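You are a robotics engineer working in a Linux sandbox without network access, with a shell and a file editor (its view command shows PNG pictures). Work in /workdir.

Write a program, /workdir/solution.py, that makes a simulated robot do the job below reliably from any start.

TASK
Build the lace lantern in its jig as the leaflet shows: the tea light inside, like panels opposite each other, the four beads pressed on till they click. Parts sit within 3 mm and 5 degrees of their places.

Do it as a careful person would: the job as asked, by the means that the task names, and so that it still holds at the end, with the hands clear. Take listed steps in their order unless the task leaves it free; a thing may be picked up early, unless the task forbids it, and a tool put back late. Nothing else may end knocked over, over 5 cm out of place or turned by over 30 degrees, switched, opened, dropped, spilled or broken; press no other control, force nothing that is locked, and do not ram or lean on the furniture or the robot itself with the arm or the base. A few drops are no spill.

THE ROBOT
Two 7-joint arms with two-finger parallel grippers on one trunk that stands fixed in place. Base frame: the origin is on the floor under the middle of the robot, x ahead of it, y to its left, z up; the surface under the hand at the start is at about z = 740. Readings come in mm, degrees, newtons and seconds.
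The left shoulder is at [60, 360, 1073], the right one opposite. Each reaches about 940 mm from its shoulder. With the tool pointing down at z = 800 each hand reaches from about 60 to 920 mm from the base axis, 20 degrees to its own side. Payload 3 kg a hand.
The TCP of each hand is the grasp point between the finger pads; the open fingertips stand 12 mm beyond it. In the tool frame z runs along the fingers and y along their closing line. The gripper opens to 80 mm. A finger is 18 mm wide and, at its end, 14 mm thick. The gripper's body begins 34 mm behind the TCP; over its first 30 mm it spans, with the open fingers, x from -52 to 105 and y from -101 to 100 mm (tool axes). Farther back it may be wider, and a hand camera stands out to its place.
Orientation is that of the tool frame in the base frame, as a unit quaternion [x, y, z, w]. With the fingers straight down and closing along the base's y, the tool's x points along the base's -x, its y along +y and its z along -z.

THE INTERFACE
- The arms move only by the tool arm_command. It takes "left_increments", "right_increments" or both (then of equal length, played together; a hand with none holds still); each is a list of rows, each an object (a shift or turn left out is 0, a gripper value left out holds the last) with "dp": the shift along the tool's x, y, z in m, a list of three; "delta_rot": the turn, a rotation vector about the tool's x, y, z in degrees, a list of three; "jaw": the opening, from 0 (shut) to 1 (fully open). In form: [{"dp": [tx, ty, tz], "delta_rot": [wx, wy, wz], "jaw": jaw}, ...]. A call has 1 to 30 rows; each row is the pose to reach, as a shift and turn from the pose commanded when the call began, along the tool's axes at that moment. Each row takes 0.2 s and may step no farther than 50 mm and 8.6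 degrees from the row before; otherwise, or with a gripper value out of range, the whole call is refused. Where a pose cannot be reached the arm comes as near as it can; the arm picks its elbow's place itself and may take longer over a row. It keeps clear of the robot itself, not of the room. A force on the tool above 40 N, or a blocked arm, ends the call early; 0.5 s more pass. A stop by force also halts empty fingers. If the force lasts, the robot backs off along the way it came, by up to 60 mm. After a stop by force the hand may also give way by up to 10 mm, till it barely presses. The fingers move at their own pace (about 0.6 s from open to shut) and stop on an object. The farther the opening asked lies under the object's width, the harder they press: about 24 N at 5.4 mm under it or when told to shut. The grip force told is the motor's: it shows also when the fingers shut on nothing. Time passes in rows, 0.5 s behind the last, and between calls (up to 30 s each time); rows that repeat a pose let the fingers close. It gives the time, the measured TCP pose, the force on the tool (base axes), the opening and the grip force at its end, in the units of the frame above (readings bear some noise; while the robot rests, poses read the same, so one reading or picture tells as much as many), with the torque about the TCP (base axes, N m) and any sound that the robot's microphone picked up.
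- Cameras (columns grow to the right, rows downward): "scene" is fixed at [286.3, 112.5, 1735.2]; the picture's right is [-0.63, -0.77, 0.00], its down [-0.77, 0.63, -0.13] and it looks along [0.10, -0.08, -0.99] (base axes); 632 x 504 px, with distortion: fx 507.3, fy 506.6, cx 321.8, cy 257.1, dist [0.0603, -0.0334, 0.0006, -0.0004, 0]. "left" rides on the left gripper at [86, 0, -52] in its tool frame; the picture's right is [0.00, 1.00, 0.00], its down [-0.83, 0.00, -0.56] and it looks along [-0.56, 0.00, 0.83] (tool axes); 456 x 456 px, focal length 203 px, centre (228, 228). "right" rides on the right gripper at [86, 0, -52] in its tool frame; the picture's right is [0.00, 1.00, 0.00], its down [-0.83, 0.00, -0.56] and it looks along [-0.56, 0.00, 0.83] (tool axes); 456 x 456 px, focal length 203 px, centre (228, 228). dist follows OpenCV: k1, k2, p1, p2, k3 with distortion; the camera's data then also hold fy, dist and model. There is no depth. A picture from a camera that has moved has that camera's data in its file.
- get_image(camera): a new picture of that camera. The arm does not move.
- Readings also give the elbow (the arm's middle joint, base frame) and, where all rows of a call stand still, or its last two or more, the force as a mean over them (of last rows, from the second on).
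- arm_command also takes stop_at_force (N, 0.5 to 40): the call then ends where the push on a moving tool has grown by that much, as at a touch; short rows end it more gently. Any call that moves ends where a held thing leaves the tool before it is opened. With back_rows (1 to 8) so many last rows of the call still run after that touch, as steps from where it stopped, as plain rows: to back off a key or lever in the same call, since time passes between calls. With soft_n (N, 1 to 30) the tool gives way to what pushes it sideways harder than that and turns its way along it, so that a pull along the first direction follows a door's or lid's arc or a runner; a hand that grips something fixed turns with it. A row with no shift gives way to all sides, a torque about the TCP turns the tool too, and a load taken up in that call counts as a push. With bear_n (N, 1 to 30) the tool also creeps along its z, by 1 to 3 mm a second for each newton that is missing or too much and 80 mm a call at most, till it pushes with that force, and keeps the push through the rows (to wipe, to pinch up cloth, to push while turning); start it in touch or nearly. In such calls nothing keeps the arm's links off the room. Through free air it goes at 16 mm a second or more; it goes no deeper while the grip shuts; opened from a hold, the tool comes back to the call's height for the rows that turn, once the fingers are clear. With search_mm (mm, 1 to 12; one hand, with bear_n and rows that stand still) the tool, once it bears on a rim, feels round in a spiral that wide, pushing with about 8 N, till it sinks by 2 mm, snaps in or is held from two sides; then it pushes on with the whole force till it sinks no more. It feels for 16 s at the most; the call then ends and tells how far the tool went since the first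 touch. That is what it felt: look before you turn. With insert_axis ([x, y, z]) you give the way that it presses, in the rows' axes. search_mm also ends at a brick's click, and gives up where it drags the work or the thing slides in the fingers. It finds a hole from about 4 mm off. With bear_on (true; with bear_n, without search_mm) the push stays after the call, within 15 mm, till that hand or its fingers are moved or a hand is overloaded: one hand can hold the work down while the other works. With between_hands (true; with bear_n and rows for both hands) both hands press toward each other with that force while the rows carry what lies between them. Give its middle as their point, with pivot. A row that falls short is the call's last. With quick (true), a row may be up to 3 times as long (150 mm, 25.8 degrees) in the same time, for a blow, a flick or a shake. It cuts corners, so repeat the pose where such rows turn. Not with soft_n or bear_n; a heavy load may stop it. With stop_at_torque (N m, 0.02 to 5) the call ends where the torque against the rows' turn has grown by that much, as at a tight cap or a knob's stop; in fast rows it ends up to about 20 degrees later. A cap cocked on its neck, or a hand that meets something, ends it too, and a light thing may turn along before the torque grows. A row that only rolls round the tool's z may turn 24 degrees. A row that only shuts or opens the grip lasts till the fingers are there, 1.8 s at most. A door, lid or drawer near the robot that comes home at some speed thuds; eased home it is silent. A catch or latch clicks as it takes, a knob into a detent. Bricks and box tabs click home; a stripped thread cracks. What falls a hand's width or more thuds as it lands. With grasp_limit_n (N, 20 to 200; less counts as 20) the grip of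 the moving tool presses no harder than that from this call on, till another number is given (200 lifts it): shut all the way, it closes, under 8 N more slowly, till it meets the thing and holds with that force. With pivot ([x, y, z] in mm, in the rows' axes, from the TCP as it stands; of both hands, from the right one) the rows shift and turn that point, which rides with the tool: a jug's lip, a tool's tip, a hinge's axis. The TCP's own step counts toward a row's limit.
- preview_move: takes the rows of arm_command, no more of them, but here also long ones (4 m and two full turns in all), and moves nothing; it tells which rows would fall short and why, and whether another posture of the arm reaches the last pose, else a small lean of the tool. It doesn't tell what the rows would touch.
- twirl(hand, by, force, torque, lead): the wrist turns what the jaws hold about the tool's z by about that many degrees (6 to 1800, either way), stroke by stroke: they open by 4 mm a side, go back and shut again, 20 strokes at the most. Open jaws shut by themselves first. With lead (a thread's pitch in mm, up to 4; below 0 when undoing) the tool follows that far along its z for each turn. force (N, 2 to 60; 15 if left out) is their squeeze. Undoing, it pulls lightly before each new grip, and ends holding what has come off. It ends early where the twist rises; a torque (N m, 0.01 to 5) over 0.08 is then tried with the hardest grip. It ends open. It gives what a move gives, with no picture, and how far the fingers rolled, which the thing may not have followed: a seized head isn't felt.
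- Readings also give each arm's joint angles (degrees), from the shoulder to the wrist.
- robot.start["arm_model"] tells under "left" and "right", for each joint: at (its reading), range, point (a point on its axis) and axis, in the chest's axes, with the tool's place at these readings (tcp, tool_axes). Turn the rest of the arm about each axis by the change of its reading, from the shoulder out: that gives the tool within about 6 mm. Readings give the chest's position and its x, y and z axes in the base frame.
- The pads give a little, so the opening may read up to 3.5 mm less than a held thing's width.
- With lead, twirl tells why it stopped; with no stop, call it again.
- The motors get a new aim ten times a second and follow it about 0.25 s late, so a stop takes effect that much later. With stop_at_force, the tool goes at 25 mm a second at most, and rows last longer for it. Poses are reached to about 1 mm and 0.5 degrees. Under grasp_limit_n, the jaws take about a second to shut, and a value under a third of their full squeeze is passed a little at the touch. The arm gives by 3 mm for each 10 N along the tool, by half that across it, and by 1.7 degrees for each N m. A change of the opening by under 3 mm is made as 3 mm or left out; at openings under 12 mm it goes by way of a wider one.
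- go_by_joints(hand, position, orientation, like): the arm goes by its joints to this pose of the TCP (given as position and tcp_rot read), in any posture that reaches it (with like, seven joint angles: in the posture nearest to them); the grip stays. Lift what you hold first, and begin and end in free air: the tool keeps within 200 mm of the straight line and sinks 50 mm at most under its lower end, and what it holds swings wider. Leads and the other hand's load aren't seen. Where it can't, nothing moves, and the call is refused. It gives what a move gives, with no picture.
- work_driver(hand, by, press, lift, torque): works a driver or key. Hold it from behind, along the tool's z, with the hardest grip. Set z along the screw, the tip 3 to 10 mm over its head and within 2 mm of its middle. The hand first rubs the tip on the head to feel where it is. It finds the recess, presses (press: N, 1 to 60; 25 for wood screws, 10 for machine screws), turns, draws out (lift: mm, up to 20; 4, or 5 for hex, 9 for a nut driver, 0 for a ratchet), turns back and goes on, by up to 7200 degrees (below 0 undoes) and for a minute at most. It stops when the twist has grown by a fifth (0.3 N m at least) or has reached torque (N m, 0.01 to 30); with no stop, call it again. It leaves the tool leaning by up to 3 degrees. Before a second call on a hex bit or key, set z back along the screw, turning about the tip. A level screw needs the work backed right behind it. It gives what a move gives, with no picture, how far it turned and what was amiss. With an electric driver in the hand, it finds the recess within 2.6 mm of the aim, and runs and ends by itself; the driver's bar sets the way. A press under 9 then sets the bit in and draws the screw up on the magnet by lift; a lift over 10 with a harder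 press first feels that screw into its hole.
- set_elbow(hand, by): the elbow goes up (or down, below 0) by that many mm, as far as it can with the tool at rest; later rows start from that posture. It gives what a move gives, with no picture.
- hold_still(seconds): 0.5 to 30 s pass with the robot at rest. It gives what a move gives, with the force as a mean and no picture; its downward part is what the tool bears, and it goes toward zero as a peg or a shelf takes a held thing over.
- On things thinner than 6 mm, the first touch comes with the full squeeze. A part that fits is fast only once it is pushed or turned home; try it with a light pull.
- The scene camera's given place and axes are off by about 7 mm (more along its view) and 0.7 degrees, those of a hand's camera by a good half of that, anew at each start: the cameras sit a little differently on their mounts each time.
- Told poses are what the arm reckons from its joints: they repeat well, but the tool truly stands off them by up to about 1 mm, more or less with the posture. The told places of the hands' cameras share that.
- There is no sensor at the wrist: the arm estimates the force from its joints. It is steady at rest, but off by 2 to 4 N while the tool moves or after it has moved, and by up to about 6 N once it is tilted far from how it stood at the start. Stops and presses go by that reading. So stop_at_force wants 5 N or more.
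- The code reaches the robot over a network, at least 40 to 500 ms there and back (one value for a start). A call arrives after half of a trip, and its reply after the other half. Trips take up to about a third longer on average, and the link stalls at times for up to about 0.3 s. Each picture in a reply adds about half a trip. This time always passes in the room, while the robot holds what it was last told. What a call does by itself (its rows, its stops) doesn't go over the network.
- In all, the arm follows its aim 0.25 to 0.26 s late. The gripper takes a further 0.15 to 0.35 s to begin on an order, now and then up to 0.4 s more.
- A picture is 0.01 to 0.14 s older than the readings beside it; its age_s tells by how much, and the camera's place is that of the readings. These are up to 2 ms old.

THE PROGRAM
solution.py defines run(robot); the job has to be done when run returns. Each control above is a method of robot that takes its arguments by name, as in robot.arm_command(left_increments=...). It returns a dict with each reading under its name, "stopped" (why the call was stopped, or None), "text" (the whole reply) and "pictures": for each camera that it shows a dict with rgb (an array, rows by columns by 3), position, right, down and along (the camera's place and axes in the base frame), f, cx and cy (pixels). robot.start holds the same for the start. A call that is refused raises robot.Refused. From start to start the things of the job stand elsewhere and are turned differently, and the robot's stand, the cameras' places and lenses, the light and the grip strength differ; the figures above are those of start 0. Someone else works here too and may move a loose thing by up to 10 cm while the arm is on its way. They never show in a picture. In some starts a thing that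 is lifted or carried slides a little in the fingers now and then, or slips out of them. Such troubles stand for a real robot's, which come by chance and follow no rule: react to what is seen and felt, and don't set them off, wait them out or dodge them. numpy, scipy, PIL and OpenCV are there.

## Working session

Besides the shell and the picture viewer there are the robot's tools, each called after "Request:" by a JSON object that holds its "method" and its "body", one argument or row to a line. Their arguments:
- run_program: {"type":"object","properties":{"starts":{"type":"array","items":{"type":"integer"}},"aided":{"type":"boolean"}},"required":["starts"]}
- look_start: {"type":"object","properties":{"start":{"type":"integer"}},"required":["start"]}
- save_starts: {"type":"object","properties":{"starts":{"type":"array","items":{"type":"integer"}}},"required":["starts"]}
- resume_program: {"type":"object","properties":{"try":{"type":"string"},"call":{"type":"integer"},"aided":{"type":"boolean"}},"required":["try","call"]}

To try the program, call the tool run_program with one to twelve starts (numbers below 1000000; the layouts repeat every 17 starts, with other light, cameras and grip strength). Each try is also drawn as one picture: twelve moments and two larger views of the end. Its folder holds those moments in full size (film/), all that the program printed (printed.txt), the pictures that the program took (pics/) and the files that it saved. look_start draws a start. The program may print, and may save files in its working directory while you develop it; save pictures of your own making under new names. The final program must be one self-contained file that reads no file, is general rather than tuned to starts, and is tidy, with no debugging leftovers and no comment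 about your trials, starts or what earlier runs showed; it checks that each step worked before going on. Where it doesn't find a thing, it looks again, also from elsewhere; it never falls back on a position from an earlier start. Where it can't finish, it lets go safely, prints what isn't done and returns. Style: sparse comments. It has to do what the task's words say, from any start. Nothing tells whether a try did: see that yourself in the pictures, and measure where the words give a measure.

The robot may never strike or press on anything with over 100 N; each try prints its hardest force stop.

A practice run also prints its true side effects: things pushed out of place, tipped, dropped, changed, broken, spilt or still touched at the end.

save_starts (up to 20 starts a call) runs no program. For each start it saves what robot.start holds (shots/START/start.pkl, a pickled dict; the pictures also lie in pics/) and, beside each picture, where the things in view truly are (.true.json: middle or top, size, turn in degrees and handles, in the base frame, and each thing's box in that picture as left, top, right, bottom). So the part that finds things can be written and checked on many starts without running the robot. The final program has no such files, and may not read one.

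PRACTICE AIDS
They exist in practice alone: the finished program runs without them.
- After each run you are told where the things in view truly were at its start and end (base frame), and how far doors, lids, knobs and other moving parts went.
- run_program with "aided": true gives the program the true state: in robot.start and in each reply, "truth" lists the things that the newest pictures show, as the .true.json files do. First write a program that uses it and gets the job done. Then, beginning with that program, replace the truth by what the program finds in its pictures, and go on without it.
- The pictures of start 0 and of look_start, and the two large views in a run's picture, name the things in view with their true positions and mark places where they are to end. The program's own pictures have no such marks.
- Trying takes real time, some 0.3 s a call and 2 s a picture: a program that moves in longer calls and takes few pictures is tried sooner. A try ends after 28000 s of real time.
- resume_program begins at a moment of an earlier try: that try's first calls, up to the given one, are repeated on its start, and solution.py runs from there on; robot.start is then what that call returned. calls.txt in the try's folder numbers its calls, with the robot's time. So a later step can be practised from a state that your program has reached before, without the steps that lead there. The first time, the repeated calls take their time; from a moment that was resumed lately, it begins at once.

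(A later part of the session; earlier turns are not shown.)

```bash
cd /workdir && ls && wc -l src/*
```

```text
build.py
built.py
cal0.py
cal11.pkl
dev.py
lib0.py
mont.py
o1.txt
o2.txt
old_collect.py
pics
runs
shim.py
shots
solution.py
src
src_v1
src_v2
src_v3
start0
t1.py
t10.py
t11.py
t12.py
t13.py
t14.py
t15.py
t2.py
t3.py
t4.py
t5.py
t6.py
t7.py
t8.py
t9.py
t_cal.py
t_col.py
t_shape.py
v
vl.py
x1.py
  231 src/a_geo.py
  266 src/b_see.py
   96 src/c_find.py
  184 src/d_arm.py
  256 src/e_kit.py
  423 src/f_job.py
 1456 total
```

```bash
cd /workdir && cat src/a_geo.py src/b_see.py src/c_find.py
```

```text
"""Builds the lace lantern in its jig, in the order of the leaflet.

The hand cameras are calibrated on the lantern's base. Every part is found by matching a model of its
edges to the pictures, is measured again in the fingers, and is checked in its place.
Lengths are in mm and angles in degrees. Poses are 4x4 matrices in the kit frame, whose origin is the
middle of the base's top face.
"""
import collections
import contextlib
import itertools

import cv2
import numpy as np
from numpy.linalg import inv, norm
from scipy.spatial import KDTree
from scipy.spatial.transform import Rotation

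SURFACE_HEIGHT = 740.0
MAT_Z, TABLE_Z = -18.0, -26.0
SOCKET, POST_TOP, PIN_TOP, FRAME_TOP = 42.0, 98.0, 115.0, 106.0
UP = np.array([0.0, 0.0, 1.0])
NOTHING = np.zeros((0, 4, 4))


# Geometry

def twist(vector):
    """Poses from rows of a shift and a rotation vector."""
    vector = np.array(vector, float)
    flat = vector.reshape(-1, 6)
    poses = np.tile(np.eye(4), (len(flat), 1, 1))
    poses[:, :3, :3] = Rotation.from_rotvec(flat[:, 3:], degrees=True).as_matrix()
    poses[:, :3, 3] = flat[:, :3]
    return poses.reshape(vector.shape[:-1] + (4, 4))


def untwist(pose):
    return np.r_[pose[:3, 3], Rotation.from_matrix(pose[:3, :3]).as_rotvec(degrees=True)]


def at(x=0.0, y=0.0, z=0.0, yaw=0.0, pitch=0.0, roll=0.0):
    pose = np.eye(4)
    pose[:3, :3] = Rotation.from_euler('ZYX', [yaw, pitch, roll], degrees=True).as_matrix()
    pose[:3, 3] = x, y, z
    return pose


def tool_pose(position, yaw=0.0, lean=0.0):
    """Fingers down; at yaw 0 the camera is on the robot's side, and a lean swings the fingers away from it."""
    return at(*position, yaw, 180.0 - lean)


def apart(one, other):
    return norm(untwist(inv(one) @ other))


def raised(pose, heights):
    return twist(np.outer(heights, [0, 0, 1, 0, 0, 0])) @ pose


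def placed(pose, points):
    shift = pose[:3, 3] if pose.ndim == 2 else pose[:, None, :3, 3]
    return np.asarray(points, float) @ np.swapaxes(pose[..., :3, :3], -1, -2) + shift


def unit(vectors):
    return vectors / np.maximum(norm(vectors, axis=-1, keepdims=True), 1e-9)


def grid(*axes):
    return np.stack(np.meshgrid(*axes, indexing='ij'), -1).reshape(-1, len(axes)).astype(float)


def box(x0, x1, y0, y1, z0, z1):
    """A box as the affine map of the cube from -1 to 1."""
    return at((x0 + x1) / 2, (y0 + y1) / 2, (z0 + z1) / 2) @ np.diag([(x1 - x0) / 2, (y1 - y0) / 2, (z1 - z0) / 2, 1])


def column(half, z0, z1):
    return box(-half, half, -half, half, z0, z1)


def grown(boxes, margin):
    boxes = np.array(boxes)
    boxes[..., :3, :3] *= 1 + margin / norm(boxes[..., :3, :3], axis=-2, keepdims=True)
    return boxes


def clearance(bodies, obstacles, limit=20.0):
    """For each body, a set of boxes, the least gap to the obstacles; below 0 where they overlap."""
    result = np.full(len(bodies), limit)
    spread = np.abs(bodies[..., :3, :3]).sum(-1)[:, :, None] + np.abs(obstacles[:, :3, :3]).sum(-1)
    apart = np.abs(bodies[:, :, None, :3, 3] - obstacles[:, :3, 3]) - spread
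    body, piece, other = np.nonzero(apart.max(-1) < limit)
    a, b = bodies[body, piece, :3], obstacles[other, :3]
    arms = np.concatenate([a[..., :3], b[..., :3]], -1)
    own = unit(arms.transpose(0, 2, 1))
    axes = unit(np.concatenate([own, np.cross(own[:, :3, None], own[:, None, 3:]).reshape(-1, 9, 3)], 1))
    gaps = np.abs(axes @ (a[..., 3:] - b[..., 3:]))[..., 0] - np.abs(axes @ arms).sum(-1)
    np.minimum.at(result, body, np.where(norm(axes, axis=-1) > 0.5, gaps, -np.inf).max(1, initial=-np.inf))
    return result


def first_hit(eye, rays, boxes):
    """How many ray lengths from the eye each ray enters a box."""
    nearest = np.full(len(rays), np.inf)
    for back in inv(boxes):
        start, way = placed(back, eye)[:, None], back[:3, :3] @ rays.T + 1e-12
        low, high = (-1 - start) / way, (1 - start) / way
        enter, leave = np.minimum(low, high).max(0), np.maximum(low, high).min(0)
        nearest = np.where((enter > 0) & (enter < np.minimum(leave, nearest)), enter, nearest)
    return nearest


# Models of the parts

def rectangle(half_x, half_y=None, x=0.0, y=0.0):
    return np.array([[1, -1], [1, 1], [-1, 1], [-1, -1]]) * [half_x, half_y or half_x] + [x, y]


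def circle(radius=1.0, sides=20, x=0.0, y=0.0):
    angles = np.arange(sides) * 2 * np.pi / sides
    return radius / np.cos(0.8 * np.pi / sides) * np.c_[np.cos(angles), np.sin(angles)] + [x, y]


def loft(outline, *rings, spacing=6.0):
    """Samples of the outer edges of an outline scaled at each (height, scale); a clockwise one is a hole.

    A sample holds its point, its stretch of the edge and the normals of the two faces.
    """
    corners = np.array([np.c_[outline * scale, np.full(len(outline), z)] for z, scale in rings])
    onward = np.roll(corners, -1, 1)
    walls = unit(np.cross(onward[:-1] - corners[:-1], corners[1:] - corners[:-1]))
    caps = np.broadcast_to(UP, walls[:1].shape)
    faces = np.concatenate([-caps, walls, caps])
    edges = np.concatenate([np.stack([corners, onward, faces[1:], faces[:-1]], 2),
                            np.stack([corners[:-1], corners[1:], np.roll(walls, 1, 1), walls], 2)])
    samples = []
    for start, end, left, right in edges.reshape(-1, 4, 3):
        if np.cross(left, right) @ (end - start) > 1e-6:
            count = int(np.ceil(norm(end - start) / spacing))
            step = (end - start) / count
            samples += [[start + (k + 0.5) * step, step, left, right] for k in range(count)]
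    return samples


def prism(outline, z0, z1, spacing=6.0):
    return loft(outline, (z0, 1), (z1, 1), spacing=spacing)


CORNERS = SOCKET * np.array([[1, -1], [-1, -1], [1, 1], [-1, 1]])


class Shape:
    """Edges by colour for the cameras, boxes for the planner, and the part's turns about its own axis."""

    def __init__(self, edges, boxes, core, turns, step, solid=None):
        self.colours, self.boxes, self.core, self.step = tuple(edges), np.array(boxes), np.array(core, float), step
        self.solid = grown(boxes if solid is None else solid, -0.3)
        self.tints = np.repeat(range(len(edges)), [len(group) for group in edges.values()])
        self.points, self.stretch, self.left, self.right = np.array(sum(edges.values(), []), np.float32).transpose(1, 0, 2)
        self.sharp = (self.left * self.right).sum(1) < 0.75
        self.middle = (self.points.min(0) + self.points.max(0)) / 2
        self.radius = norm(self.points - self.middle, axis=1).max()
        self.turns = np.array([at(yaw=360 * k / turns) for k in range(turns)])
        self.round = turns > 4


def base_shape():
    sockets = [edge for x, y in CORNERS for edge in prism(rectangle(5.3, 5.3, x, y)[::-1], -3, 0, 4)]
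    edges = prism(rectangle(60), -3, 0) + sockets + prism(circle(20)[::-1], -3, 0)
    edges = [edge for edge in edges if edge[0][2] == 0 and np.abs(edge[0][:2]).min() < 55]
    return Shape({'pale': edges}, [column(60, MAT_Z, 0)], grid([-30, 0, 30], [-30, 0, 30], [0]), 4, 10)


def post_shape():
    side = np.array([[8, -8], [8, -1.7], [4, -1.7], [4, 1.7], [8, 1.7]])
    grooved = np.vstack([side @ at(yaw=90 * k)[:2, :2].T for k in range(4)])
    edges = prism(rectangle(5), -12, -1) + prism(grooved, 0, POST_TOP, 8)
    edges = [edge for edge in edges if edge[0][2] != -1]
    edges += loft(circle(3, 12), (POST_TOP + 2, 1), (PIN_TOP - 1.5, 1), (PIN_TOP, 0.6), spacing=4)
    boxes = [column(5, -12, 0), column(8, 0, POST_TOP), column(3, POST_TOP, PIN_TOP)]
    return Shape({'brown': edges}, boxes, grid([0], [0], [49, 5, 27, 71, 93]), 4, 4, boxes[:2])


def panel_shape(colour):
    return Shape({colour: prism(rectangle(37.4, 0.95), 0, 95.7)}, [box(-37.5, 37.5, -0.9, 0.9, 0, 96)],
                 grid([-31, 31], [0], [50, 25, 72]), 2, 4)


def frame_shape():
    edges = [edge for edge in prism(rectangle(54), 0, 8, 8) if np.abs(edge[0][:2]).min() < 50]
    edges += prism(rectangle(27)[::-1], 0, 8, 8)
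    edges += [edge for x, y in CORNERS for edge in prism(circle(3.7, 8, x, y)[::-1], 0, 8)]
    return Shape({'pale': edges}, [at(yaw=90 * k) @ box(27, 54, -54, 54, 0, 8) for k in range(4)],
                 [placed(at(yaw=90 * k), [40, y, 8]) for k in range(4) for y in (-20, 20)], 4, 8)


def light_shape():
    edges = {'pale': prism(circle(19, 24), 0, 18.3), 'amber': loft(circle(1, 12), (19, 2.7), (24.5, 4.7), (38, 0.8), spacing=3)}
    boxes = [at(yaw=45 * k) @ box(-18, 18, -7.5, 7.5, 0, 18) for k in range(4)] + [column(4.5, 18, 38)]
    return Shape(edges, boxes, grid([-10, 10], [-10, 10], [12]), 24, 5, grown(boxes, -1))


def bead_shape():
    dome = [(12.2 + 7.4 * np.sin(a), 8 * np.cos(a)) for a in np.radians([0, 27, 54, 80])]
    return Shape({'pale': loft(circle(1, 14), (0, 8), *dome)}, [column(8, 0, 19)], [[0, 0, 10]], 24, 3, [column(5, 0, 15)])


def roof_shape():
    edges = {'pink': loft(rectangle(1), (0, 26), (6, 26), (6, 31), (8, 31), (28, 12)),
             'brown': loft(circle(1, 12), (34, 8), (44.7, 8), (46.2, 6.5))}
    boxes = [column(26, 0, 6), column(31, 6, 15), column(24, 15, 22), column(17, 22, 28), column(8, 28, 46)]
    return Shape(edges, boxes, grid([-15, 15], [-15, 15], [14]), 4, 6,
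                 [column(26, 0, 6), column(31, 6, 8), column(21, 8, 18), column(12, 18, 28), column(5, 28, 46)])


BASE = base_shape()
SHAPES = {'base': BASE, 'tea light': light_shape(), 'post': post_shape(), 'pink panel': panel_shape('pink'),
          'teal panel': panel_shape('teal'), 'frame': frame_shape(), 'bead': bead_shape(), 'roof': roof_shape()}


def hand_boxes(opening, tip=12.0):
    """The gripper, its camera and the wrist in the tool frame."""
    half = opening / 2
    fingers = [at(yaw=turn) @ piece for piece in (box(-9, 9, half, half + 14, -6, tip),
                                                   box(-10, 10, half + 3, half + 20, -18, -6),
                                                   box(-11, 11, half + 9, half + 28, -34, -18)) for turn in (0, 180)]
    return np.array(fingers + [box(-31, 31, -101, 101, -105, -34), box(-53, -30, -24, 24, -80, -41),
                               box(68, 112, -24, 24, -84, -42), box(30, 90, -15, 15, -110, -70),
                               column(50, -170, -105), column(80, -290, -170)])


# Pictures

# Per colour: mean and spread of log(red / green) and log(blue / green), against the base's birch.
COLOURS = {'pale': ((0.01, -0.03), (0.07, 0.1)), 'brown': ((0.38, -0.46), (0.14, 0.2)),
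           'pink': ((0.45, 0.19), (0.17, 0.12)), 'teal': ((-0.42, -0.04), (0.16, 0.09)),
           'amber': ((0.3, -0.8), (0.15, 0.35)), 'blue': ((-0.16, 0.14), (0.08, 0.08))}
BLUR_LEVELS = np.array([0.8, 1.6, 3.2, 6.4])


def sample(image, pixels, how=cv2.INTER_LINEAR):
    flat = np.asarray(pixels, np.float32).reshape(-1, 2)
    rows = np.zeros((len(flat) // 1000 + 1, 1000, 2), np.float32)
    rows.reshape(-1, 2)[:len(flat)] = flat
    values = cv2.remap(image, rows, None, how, borderMode=cv2.BORDER_REPLICATE)
    return values.reshape(-1, *image.shape[2:])[:len(flat)].reshape(pixels.shape[:-1] + image.shape[2:])


class Camera:
    """Where a hand's camera is in the kit frame, and the hands that may block its sight."""

    def __init__(self, pose, hands, focal=203.0, centre=(228, 228), size=(456, 456)):
        self.pose, self.hands = pose, hands
        self.focal, self.centre, self.size = focal, np.float32(centre) - 0.5, np.float32(size)

    def pixels(self, local):
        return self.centre + local[..., :2] * (self.focal / np.maximum(local[..., 2:], 1.0))

    def shows(self, local, pixels):
        within = np.abs(pixels - self.size / 2) < self.size / 2 - 5
        return (local[..., 2] > 20) & within[..., 0] & within[..., 1]

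    def occluders(self, boxes):
        return np.concatenate([boxes, self.hands])

    def edges(self, shape, pose, boxes):
        """The edge samples in sight: point, pixel, normal, length in pixels, and how the pixel moves across the edge."""
        to_camera = inv(self.pose) @ pose
        eye = inv(to_camera)[:3, 3]
        rays = shape.points - eye
        left, right = ((rays * normals).sum(1) < 0 for normals in (shape.left, shape.right))
        local = placed(to_camera, shape.points)
        pixels = self.pixels(local)
        keep = np.flatnonzero(((left != right) | (left & right & shape.sharp)) & self.shows(local, pixels))
        blockers = np.concatenate([shape.solid, inv(pose) @ grown(self.occluders(boxes), 0.5)])
        keep = keep[first_hit(eye, rays[keep], blockers) > 1 - 1 / norm(rays[keep], axis=1)]
        local = local[keep]
        across = np.cross(shape.stretch[keep] @ to_camera[:3, :3].T, local)
        normal, length = unit(across[:, :2]), self.focal * norm(across, axis=1) / (local ** 2).sum(1)
        gradient = np.c_[normal, -(normal * local[:, :2]).sum(1) / local[:, 2]] * self.focal / local[:, 2:]
        return placed(self.pose, local), pixels[keep], normal, length, gradient @ self.pose[:3, :3].T


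class View(Camera):
    """A picture from a hand's camera."""

    def __init__(self, picture, arm, hands):
        self.arm, self.told_hands = arm, hands
        self.number = picture.get('number')  #dbg
        self.rgb = picture['rgb'].astype(np.float32)
        self.logs = np.log(self.rgb + 8)
        self.told = at(*picture['position'])
        self.told[:3, :3] = Rotation.from_matrix(np.c_[picture['right'], picture['down'], picture['along']]).as_matrix()
        self.lever = self.told[:3, 3] - arm.told[:3, 3]
        self.maps, self.depth = {}, np.full((2, 2), 1e4, np.float32)
        super().__init__(None, None, picture['f'], (picture['cx'], picture['cy']), self.rgb.shape[1::-1])
        self.locate()

    def locate(self, own_error=(0,) * 6):
        self.own_error = twist(own_error)  #dbg
        self.pose = inv(self.arm.kit) @ at(*-self.arm.offset) @ self.told @ self.arm.mount @ twist(own_error)
        self.hands = np.concatenate([inv(arm.kit) @ hand for arm, hand in self.told_hands])

    def block(self, boxes):
        """Notes how far the camera sees past these boxes and the hands."""
        pose = self.pose
        rows, columns = (np.arange(1, length, 3) for length in self.rgb.shape[:2])
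        pixels = grid(rows, columns)[:, ::-1]
        rays = np.c_[(pixels - self.centre) / self.focal, np.ones(len(pixels))] @ pose[:3, :3].T
        depth = first_hit(pose[:3, 3], rays, grown(self.occluders(boxes), 1.0))
        self.depth = np.minimum(depth, 1e4).astype(np.float32).reshape(len(rows), -1)

    def sees(self, local, pixels):
        return self.shows(local, pixels) & (local[..., 2] < sample(self.depth, (pixels - 1) / 3, cv2.INTER_NEAREST) + 4)

    def chroma(self):
        logs = cv2.GaussianBlur(self.logs, (0, 0), 0.8)
        return logs[..., [0, 2]] - logs[..., 1:2]

    def likeness(self, colours, level):
        """One layer for each of the colours."""
        if (colours, level) not in self.maps:
            means, spreads = np.array([COLOURS[colour] for colour in colours]).swapaxes(0, 1)
< truncated lines 326-327 >
...nce ** 2 / 8).astype(np.float32), (0, 0), BLUR_LEVELS[level] - 0.3)
            self.maps[colours, level] = np.atleast_3d(match)
        return self.maps[colours, level]

    def edginess(self, level):
        """The direction of edges as cosine and sine of the doubled angle, fading where there is none."""
        if level not in self.maps:
            blur = BLUR_LEVELS[level]
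            logs = cv2.GaussianBlur(self.logs, (0, 0), blur)
            dx, dy = (cv2.Sobel(logs, cv2.CV_32F, k, 1 - k, ksize=1) for k in (1, 0))
            xx, yy, xy = (dx * dx).sum(-1), (dy * dy).sum(-1), (dx * dy).sum(-1)
            self.maps[level] = (np.dstack([xx - yy, 2 * xy]) / (xx + yy + (0.06 / blur) ** 2)[..., None]).astype(np.float32)
        return self.maps[level]


def colour_score(colour, points, views):
    """How well each set of points has a colour."""
    total, seen = np.zeros((2, len(points)))
    for view in views:
        local = placed(inv(view.pose), points)
        pixels = view.pixels(local)
        visible = view.sees(local, pixels)
        total += (visible * sample(view.likeness((colour,), 1), pixels)[..., 0]).mean(1)
        seen += visible.mean(1)
    return total / (seen + 0.3)


def outline_evidence(shape, poses, view, blur, share=1.0):
    """Per pose, in pixels of outline: how much lies on edges that enclose the shape's colour, how much is seen, and all."""
    if len(poses) > 4000:
        return np.hstack([outline_evidence(shape, poses[k:k + 4000], view, blur, share) for k in range(0, len(poses), 4000)])
    some = np.random.default_rng(0).random(len(shape.points)) < share
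    points, stretch = shape.points[some], shape.stretch[some]
    to_camera = (inv(view.pose) @ poses).astype(np.float32)
    eyes = -np.einsum('nji,nj->ni', to_camera[:, :3, :3], to_camera[:, :3, 3])
    left, right = (eyes @ normals[some].T > (normals[some] * points).sum(1) for normals in (shape.left, shape.right))
    which, edge = np.nonzero(left != right)
    local = (to_camera[:, :3, :3] @ points.T + to_camera[:, :3, 3:])[which, :, edge]
    (x, y, z), (dx, dy, dz) = local.T, (to_camera[:, :3, :3] @ stretch.T)[which, :, edge].T
    across = np.stack([dy * z - dz * y, dz * x - dx * z])
    length = np.hypot(*across) + 1e-6
    nx, ny = across / np.where(left[which, edge], -length, length)
    distance = np.median(norm(eyes - shape.middle, axis=1))
    level = int(np.argmin(np.abs(np.log(BLUR_LEVELS * distance / (blur * view.focal)))))
    pixels, outward = view.pixels(local), np.c_[nx, ny] * (0.7 + BLUR_LEVELS[level])
    field, likeness = sample(view.edginess(level), pixels), view.likeness(shape.colours, level)
    agree = field[:, 0] * (nx * nx - ny * ny) + field[:, 1] * 2 * nx * ny
    tint = np.arange(len(edge)), shape.tints[some][edge]
    inside, outside = sample(likeness, pixels - outward)[tint], sample(likeness, pixels + outward)[tint]
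    value = 0.8 * agree * (0.3 + 0.7 * inside) + 0.2 * (inside - outside)
    length *= view.focal / (x * x + y * y + z * z)
    visible = length * view.sees(local, pixels)
    return np.array([np.bincount(which, amount, len(poses)) for amount in (visible * value, visible, length)])


def outline_score(shape, poses, views, blur, share=1.0):
    """How well the visible outline of the shape fits the pictures at each pose, up to 1."""
    if not len(poses):
        return np.zeros(0)
    total, seen, whole = sum(outline_evidence(shape, poses, view, blur, share) for view in views)
    return total / (seen + 0.15 * whole / len(views) ** 0.5 + 1e-9)


def distinct_score(shape, poses, views, blur, share=1.0):
    """The outline score, less what a small shape would also get beside it on a long edge."""
    scores = outline_score(shape, poses, views, blur, share)
    if shape.radius > 15:
        return scores
    beside = np.array([[outline_score(shape, at(*(way * shift)) @ poses, views, blur, share) for shift in (-20, 20)]
                       for way in np.eye(3)[:2]])
    return scores - np.maximum(beside.mean(1).max(0), 0)


def support(shape, poses, views, blur):
    """Compares nearby poses: outline that fits counts for a pose, outline that does not counts against it."""
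    total, seen, whole = np.stack([outline_evidence(shape, poses, view, blur) for view in views], 1)
    say = np.sqrt(np.median(whole, axis=1, keepdims=True) + 1)
    return ((total - 0.15 * seen) / say).sum(0) / say.sum()


def edge_matches(view, shape, pose, boxes, reach):
    """Visible edge points, how their pixels move across the edge, how far off the picture's edge is, and a weight."""
    points, pixels, normal, length, gradient = view.edges(shape, pose, boxes)
    steps = np.arange(-reach - 1, reach + 1.01, 0.5)
    line = pixels[:, None] + steps[:, None] * normal[:, None]
    profile = sum(sample(view.rgb, line + k * normal[:, None, ::-1] * [1, -1], cv2.INTER_CUBIC) for k in (-0.8, 0, 0.8)) / 3
    slope = norm(profile[:, 2:] - profile[:, :-2], axis=-1)
    before, here, after = slope[:, :-2], slope[:, 1:-1], slope[:, 2:]
    peaks = np.where((here >= before) & (here >= after), here, 0)
    best = np.arange(len(points)), np.argmax(np.sqrt(peaks) * np.exp(-(steps[2:-2] / reach) ** 2), 1)
    offset = steps[2:-2][best[1]] + 0.25 * (before - after)[best] / np.minimum((before - 2 * here + after)[best], -1e-6)
    contrast = peaks[best] / (0.1 * profile.mean((1, 2)) + 4)
    weight = contrast ** 2 / (contrast ** 2 + 1) * np.minimum(length / 4, 1.5)
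    return points, gradient, offset, weight * 60 / (60 + weight.sum())


def jacobian(frame, points, gradient):
    """How the offsets change as the points shift along and turn about the axes of a frame."""
    gradient = gradient @ frame[:3, :3]
    return np.c_[gradient, np.radians(np.cross(placed(inv(frame), points), gradient))]


def robust_step(slopes, offset, weight, sofar, spread, reach):
    step, prior = np.zeros(len(spread)), 1 / np.square(spread)
    for scale in (2, 1, 0.5, 0.25, 0.25):
        weighted = 3 * slopes.T * weight / (1 + ((offset - slopes @ step) / (scale * reach)) ** 2)
        step = np.linalg.solve(weighted @ slopes + np.diag(prior), weighted @ offset - prior * sofar)
    return step


def fit(shape, pose, views, boxes, spread, about=None, reaches=(2.5, 2, 1.5)):
    """Moves a pose onto the pictures' edges; spread is how far it may be off, in the frame `about`."""
    about = at(*placed(pose, shape.middle)) if about is None else about
    change = np.zeros(6)
    for reach in reaches:
        frame = about @ twist(change)
        matches = [edge_matches(view, shape, frame @ inv(about) @ pose, boxes, reach) for view in views]
        points, gradient, offset, weight = map(np.concatenate, zip(*matches))
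        change += robust_step(jacobian(frame, points, gradient), offset, weight, change, spread, reach)
    return about @ twist(change) @ inv(about) @ pose


def anchor(view, boxes):
    """Takes out what is left of a picture's pose error, by the base in it."""
    change = np.zeros(6)
    for reach in (2, 1.5):
        points, gradient, offset, weight = edge_matches(view, BASE, np.eye(4), boxes, reach)
        change += robust_step(-jacobian(view.pose, points, gradient), offset, weight, change, [0.5] * 3 + [0.02] * 3, reach)
        view.locate(change)


def calibrate(arm, views):
    """Fits the base's pose, as this arm reckons it, together with the seat of the arm's camera."""
    axes = np.concatenate([np.c_[np.eye(3), view.told[:3, :3]] for view in views])
    arm.offset = np.linalg.lstsq(axes, np.concatenate([view.lever for view in views]), rcond=None)[0][:3]
    for view in views:
        view.locate()
        view.block(NOTHING)
    seen_at = [climb(BASE, np.eye(4), [view], [5, 5, 3, 0, 0, 1], (8, 8, 5, 3, 2)) for view in views]
    kit, change = arm.kit, np.r_[np.zeros(6), untwist(arm.mount)]
    for reach in (4, 3, 2, 1.5, 1.5):
        rows = []
        for view, pose in zip(views, seen_at):
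            points, gradient, offset, weight = edge_matches(view, BASE, pose, NOTHING, reach)
            offset += ((points - placed(inv(pose), points)) * gradient).sum(1)
            slopes = np.c_[jacobian(np.eye(4), points, gradient), -jacobian(view.pose, points, gradient)]
            rows.append((slopes, offset, weight))
        spread = [20, 20, 20, 0.02, 0.02, 5] + [5] * 3 + [0.6] * 3
        change += robust_step(*map(np.concatenate, zip(*rows)), change, spread, reach)
        arm.kit, arm.mount = kit @ twist(change[:6]), twist(change[6:])
        seen_at = [np.eye(4)] * len(views)
        for view in views:
            view.locate()
    arm.birch = np.median([sample(view.chroma(), view.pixels(placed(inv(view.pose), BASE.core))) for view in views], (0, 1))
    for view in views:
        view.maps.clear()
        anchor(view, NOTHING)


def climb(shape, pose, views, spread, blurs, about=None):
    """Random search round a pose for the best outline, on ever finer blurs."""
    random, spread = np.random.default_rng(0), np.array(spread, float)
    for blur in blurs:
        frame = at(*placed(pose, shape.middle)) if about is None else about
        draws = random.normal(size=(60, 6)) * (spread > 0)
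        draws = np.r_[draws, -draws]
        changes = draws * spread * blur / blurs[0]
        scores = support(shape, frame @ twist(changes) @ inv(frame) @ pose, views, blur)
        best = np.argsort(scores - 0.002 * (draws ** 2).sum(1))[-6:]
        pose = frame @ twist(changes[best].mean(0)) @ inv(frame) @ pose
    return pose


# Finding things

def refine(shape, pose, views, boxes, shift, tilted=False):
    """The best pose, with its score, within some mm of the given one; unless tilted, on the same support."""
    turn = np.degrees(shift / norm((placed(pose, shape.points) - placed(pose, shape.middle))[:, :2], axis=1).max())
    yaw = 0 if shape.round and pose[2, 2] > 0.99 else turn
    spread = np.array([shift, shift, shift * tilted, turn * tilted, turn * tilted, yaw])
    pose = climb(shape, pose, views, spread, np.geomspace(max(shift, 1.5), 1.0, 5 + 3 * tilted))
    pose = fit(shape, pose, views, boxes, [1, 1, 0.2 + tilted, 0.5 + 2 * tilted, 0.5 + 2 * tilted, 0.01 + yaw / 3])
    return distinct_score(shape, pose[None], views, 1.2)[0], pose


def ground(points, mat):
    """The height of the mat or the table under the points."""
    return np.where(np.abs(placed(inv(mat), points)[..., :2]).max(-1) < 1.01, MAT_Z, TABLE_Z)


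def candidates(shape, rest, views, area, mat):
    """The likeliest poses on a grid over the area, with the shape in one rest."""
    def best(poses, count):
        return poses if len(poses) <= count else poses[np.argsort(outline_score(shape, poses, views, 0.6 * shape.step, 0.3))[-count:]]
    pivot = placed(rest, shape.core[0])
    spots = grid(np.arange(*area[:2], shape.step), np.arange(*area[2:], shape.step), [pivot[2]])
    spots[:, 2] += ground(spots, mat)
    least = 0.45 if shape.colours[0] == 'pale' else 0.27
    spots = spots[colour_score(shape.colours[0], spots[:, None], views) > least]
    poses = twist(np.c_[spots, 0 * spots]) @ at(*-pivot) @ rest
    reach = norm((placed(rest, shape.points) - pivot)[:, :2], axis=1).max()
    if shape.radius < 15:
        poses = best(poses, 3000)
        poses = poses[np.argsort(distinct_score(shape, poses, views, 0.6 * shape.step, 0.3))[-500:]]
    yaws = np.arange(0, 360 / len(shape.turns) if rest[2, 2] > 0.99 else 360, np.degrees(1.5 * shape.step / reach))
    poses = (poses[:, None] @ np.array([inv(rest) @ at(*pivot, yaw) @ at(*-pivot) @ rest for yaw in yaws])).reshape(-1, 4, 4)
    poses[:, 2, 3] = rest[2, 3] + ground(placed(poses, shape.middle[None])[:, 0], mat)
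    colour = colour_score(shape.colours[0], placed(poses, shape.core), views)
    return best(poses[colour > max(least, (least + 0.15) * colour.max(initial=0))], 1500)


def fits_in(shape, pose, boxes):
    heart = pose @ at(*shape.core[0]) @ column(0.1, -0.1, 0.1)
    return clearance((pose @ shape.solid)[None], boxes)[0] > -3 and clearance(heart[None, None], boxes)[0] > 2


def search(shape, rests, views, boxes, area, mat, count=1, tilted=False):
    """The best scores and poses of so many shapes that rest in one of the given ways within an area."""
    for view in views:
        view.block(boxes)
    poses = np.concatenate([candidates(shape, rest, views, area, mat) for rest in rests])
    poses = poses[clearance(poses[:, None] @ shape.solid, boxes, 0.0) > -shape.step]
    scores = distinct_score(shape, poses, views, 0.6 * shape.step)
    middles = placed(poses, shape.middle[None])[:, 0]
    tried, found = [], []
    while len(tried) < 3 + 6 * count and scores.max(initial=0) > (0.6 * found[count - 1][0] if len(found) >= count else 0.05):
        best = np.argmax(scores)
        alike = (poses[:, :3, 2] @ poses[best, :3, 2] > 0.8) & (norm(middles - middles[best], axis=1) < 2 * shape.step)
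        scores[alike] = 0
        tried.append(refine(shape, poses[best], views, boxes, 0.7 * shape.step, tilted))
        found = []
        for score, pose in sorted(tried, key=lambda entry: -entry[0]):
            if fits_in(shape, pose, np.concatenate([boxes] + [other @ shape.boxes for _, other in found])):
                found.append((score, pose))
        for score, pose in found:
            scores[(norm(middles - placed(pose, shape.middle), axis=1) < 3 * shape.step) & (scores < 0.7 * score)] = 0
    return found[:count]


def find_mat(views):
    """The mat under the kit, as a box."""
    xs, ys = np.arange(-300.0, 250, 3), np.arange(-480.0, 480, 3)
    blue = colour_score('blue', grid(xs, ys, [MAT_Z])[:, None], views).reshape(len(xs), -1) > 0.4
    xs, ys = xs[blue.sum(1) > 60], ys[blue.sum(0) > 40]
    return box(xs.min() - 2, xs.max() + 2, ys.min() - 2, ys.max() + 2, TABLE_Z, MAT_Z)


def find_leaflet(views):
    """The leaning sheet behind the kit, as the plane on which the pictures agree best."""
    sheet = grid([0], np.linspace(-150, 150, 45), np.linspace(20, 160, 20))
    best = np.array([180.0, 0.0, 31.0])
    for view in views:
        view.block(NOTHING)
    for blur, steps in ((3.0, grid(range(-60, 61, 6), range(-15, 16, 3), [-4, 0, 4])),
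                        (1.5, grid(*[range(-3, 4)] * 3) * [2, 1, 1.5]), (1.0, grid(*[range(-2, 3)] * 3) * [1, 0.5, 0.7])):
        options = best + steps
        points = placed(np.array([at(x, 0, TABLE_Z, yaw, lean) for x, yaw, lean in options]), sheet)
        total, squares = 0, 0
        for view in views:
            grey = view.logs.mean(-1)
            detail = np.tanh(10 * (cv2.GaussianBlur(grey, (0, 0), blur) - cv2.GaussianBlur(grey, (0, 0), 4 * blur)))
            local = placed(inv(view.pose), points)
            pixels = view.pixels(local)
            values = sample(detail, pixels) * view.sees(local, pixels)
            total, squares = total + values, squares + values ** 2
        best = options[np.argmax((total ** 2).sum(1) / (squares.sum(1) + 1))]
    return at(best[0], 0, TABLE_Z, best[1], best[2]) @ box(0, 60, -330, 330, -40, 305)
```

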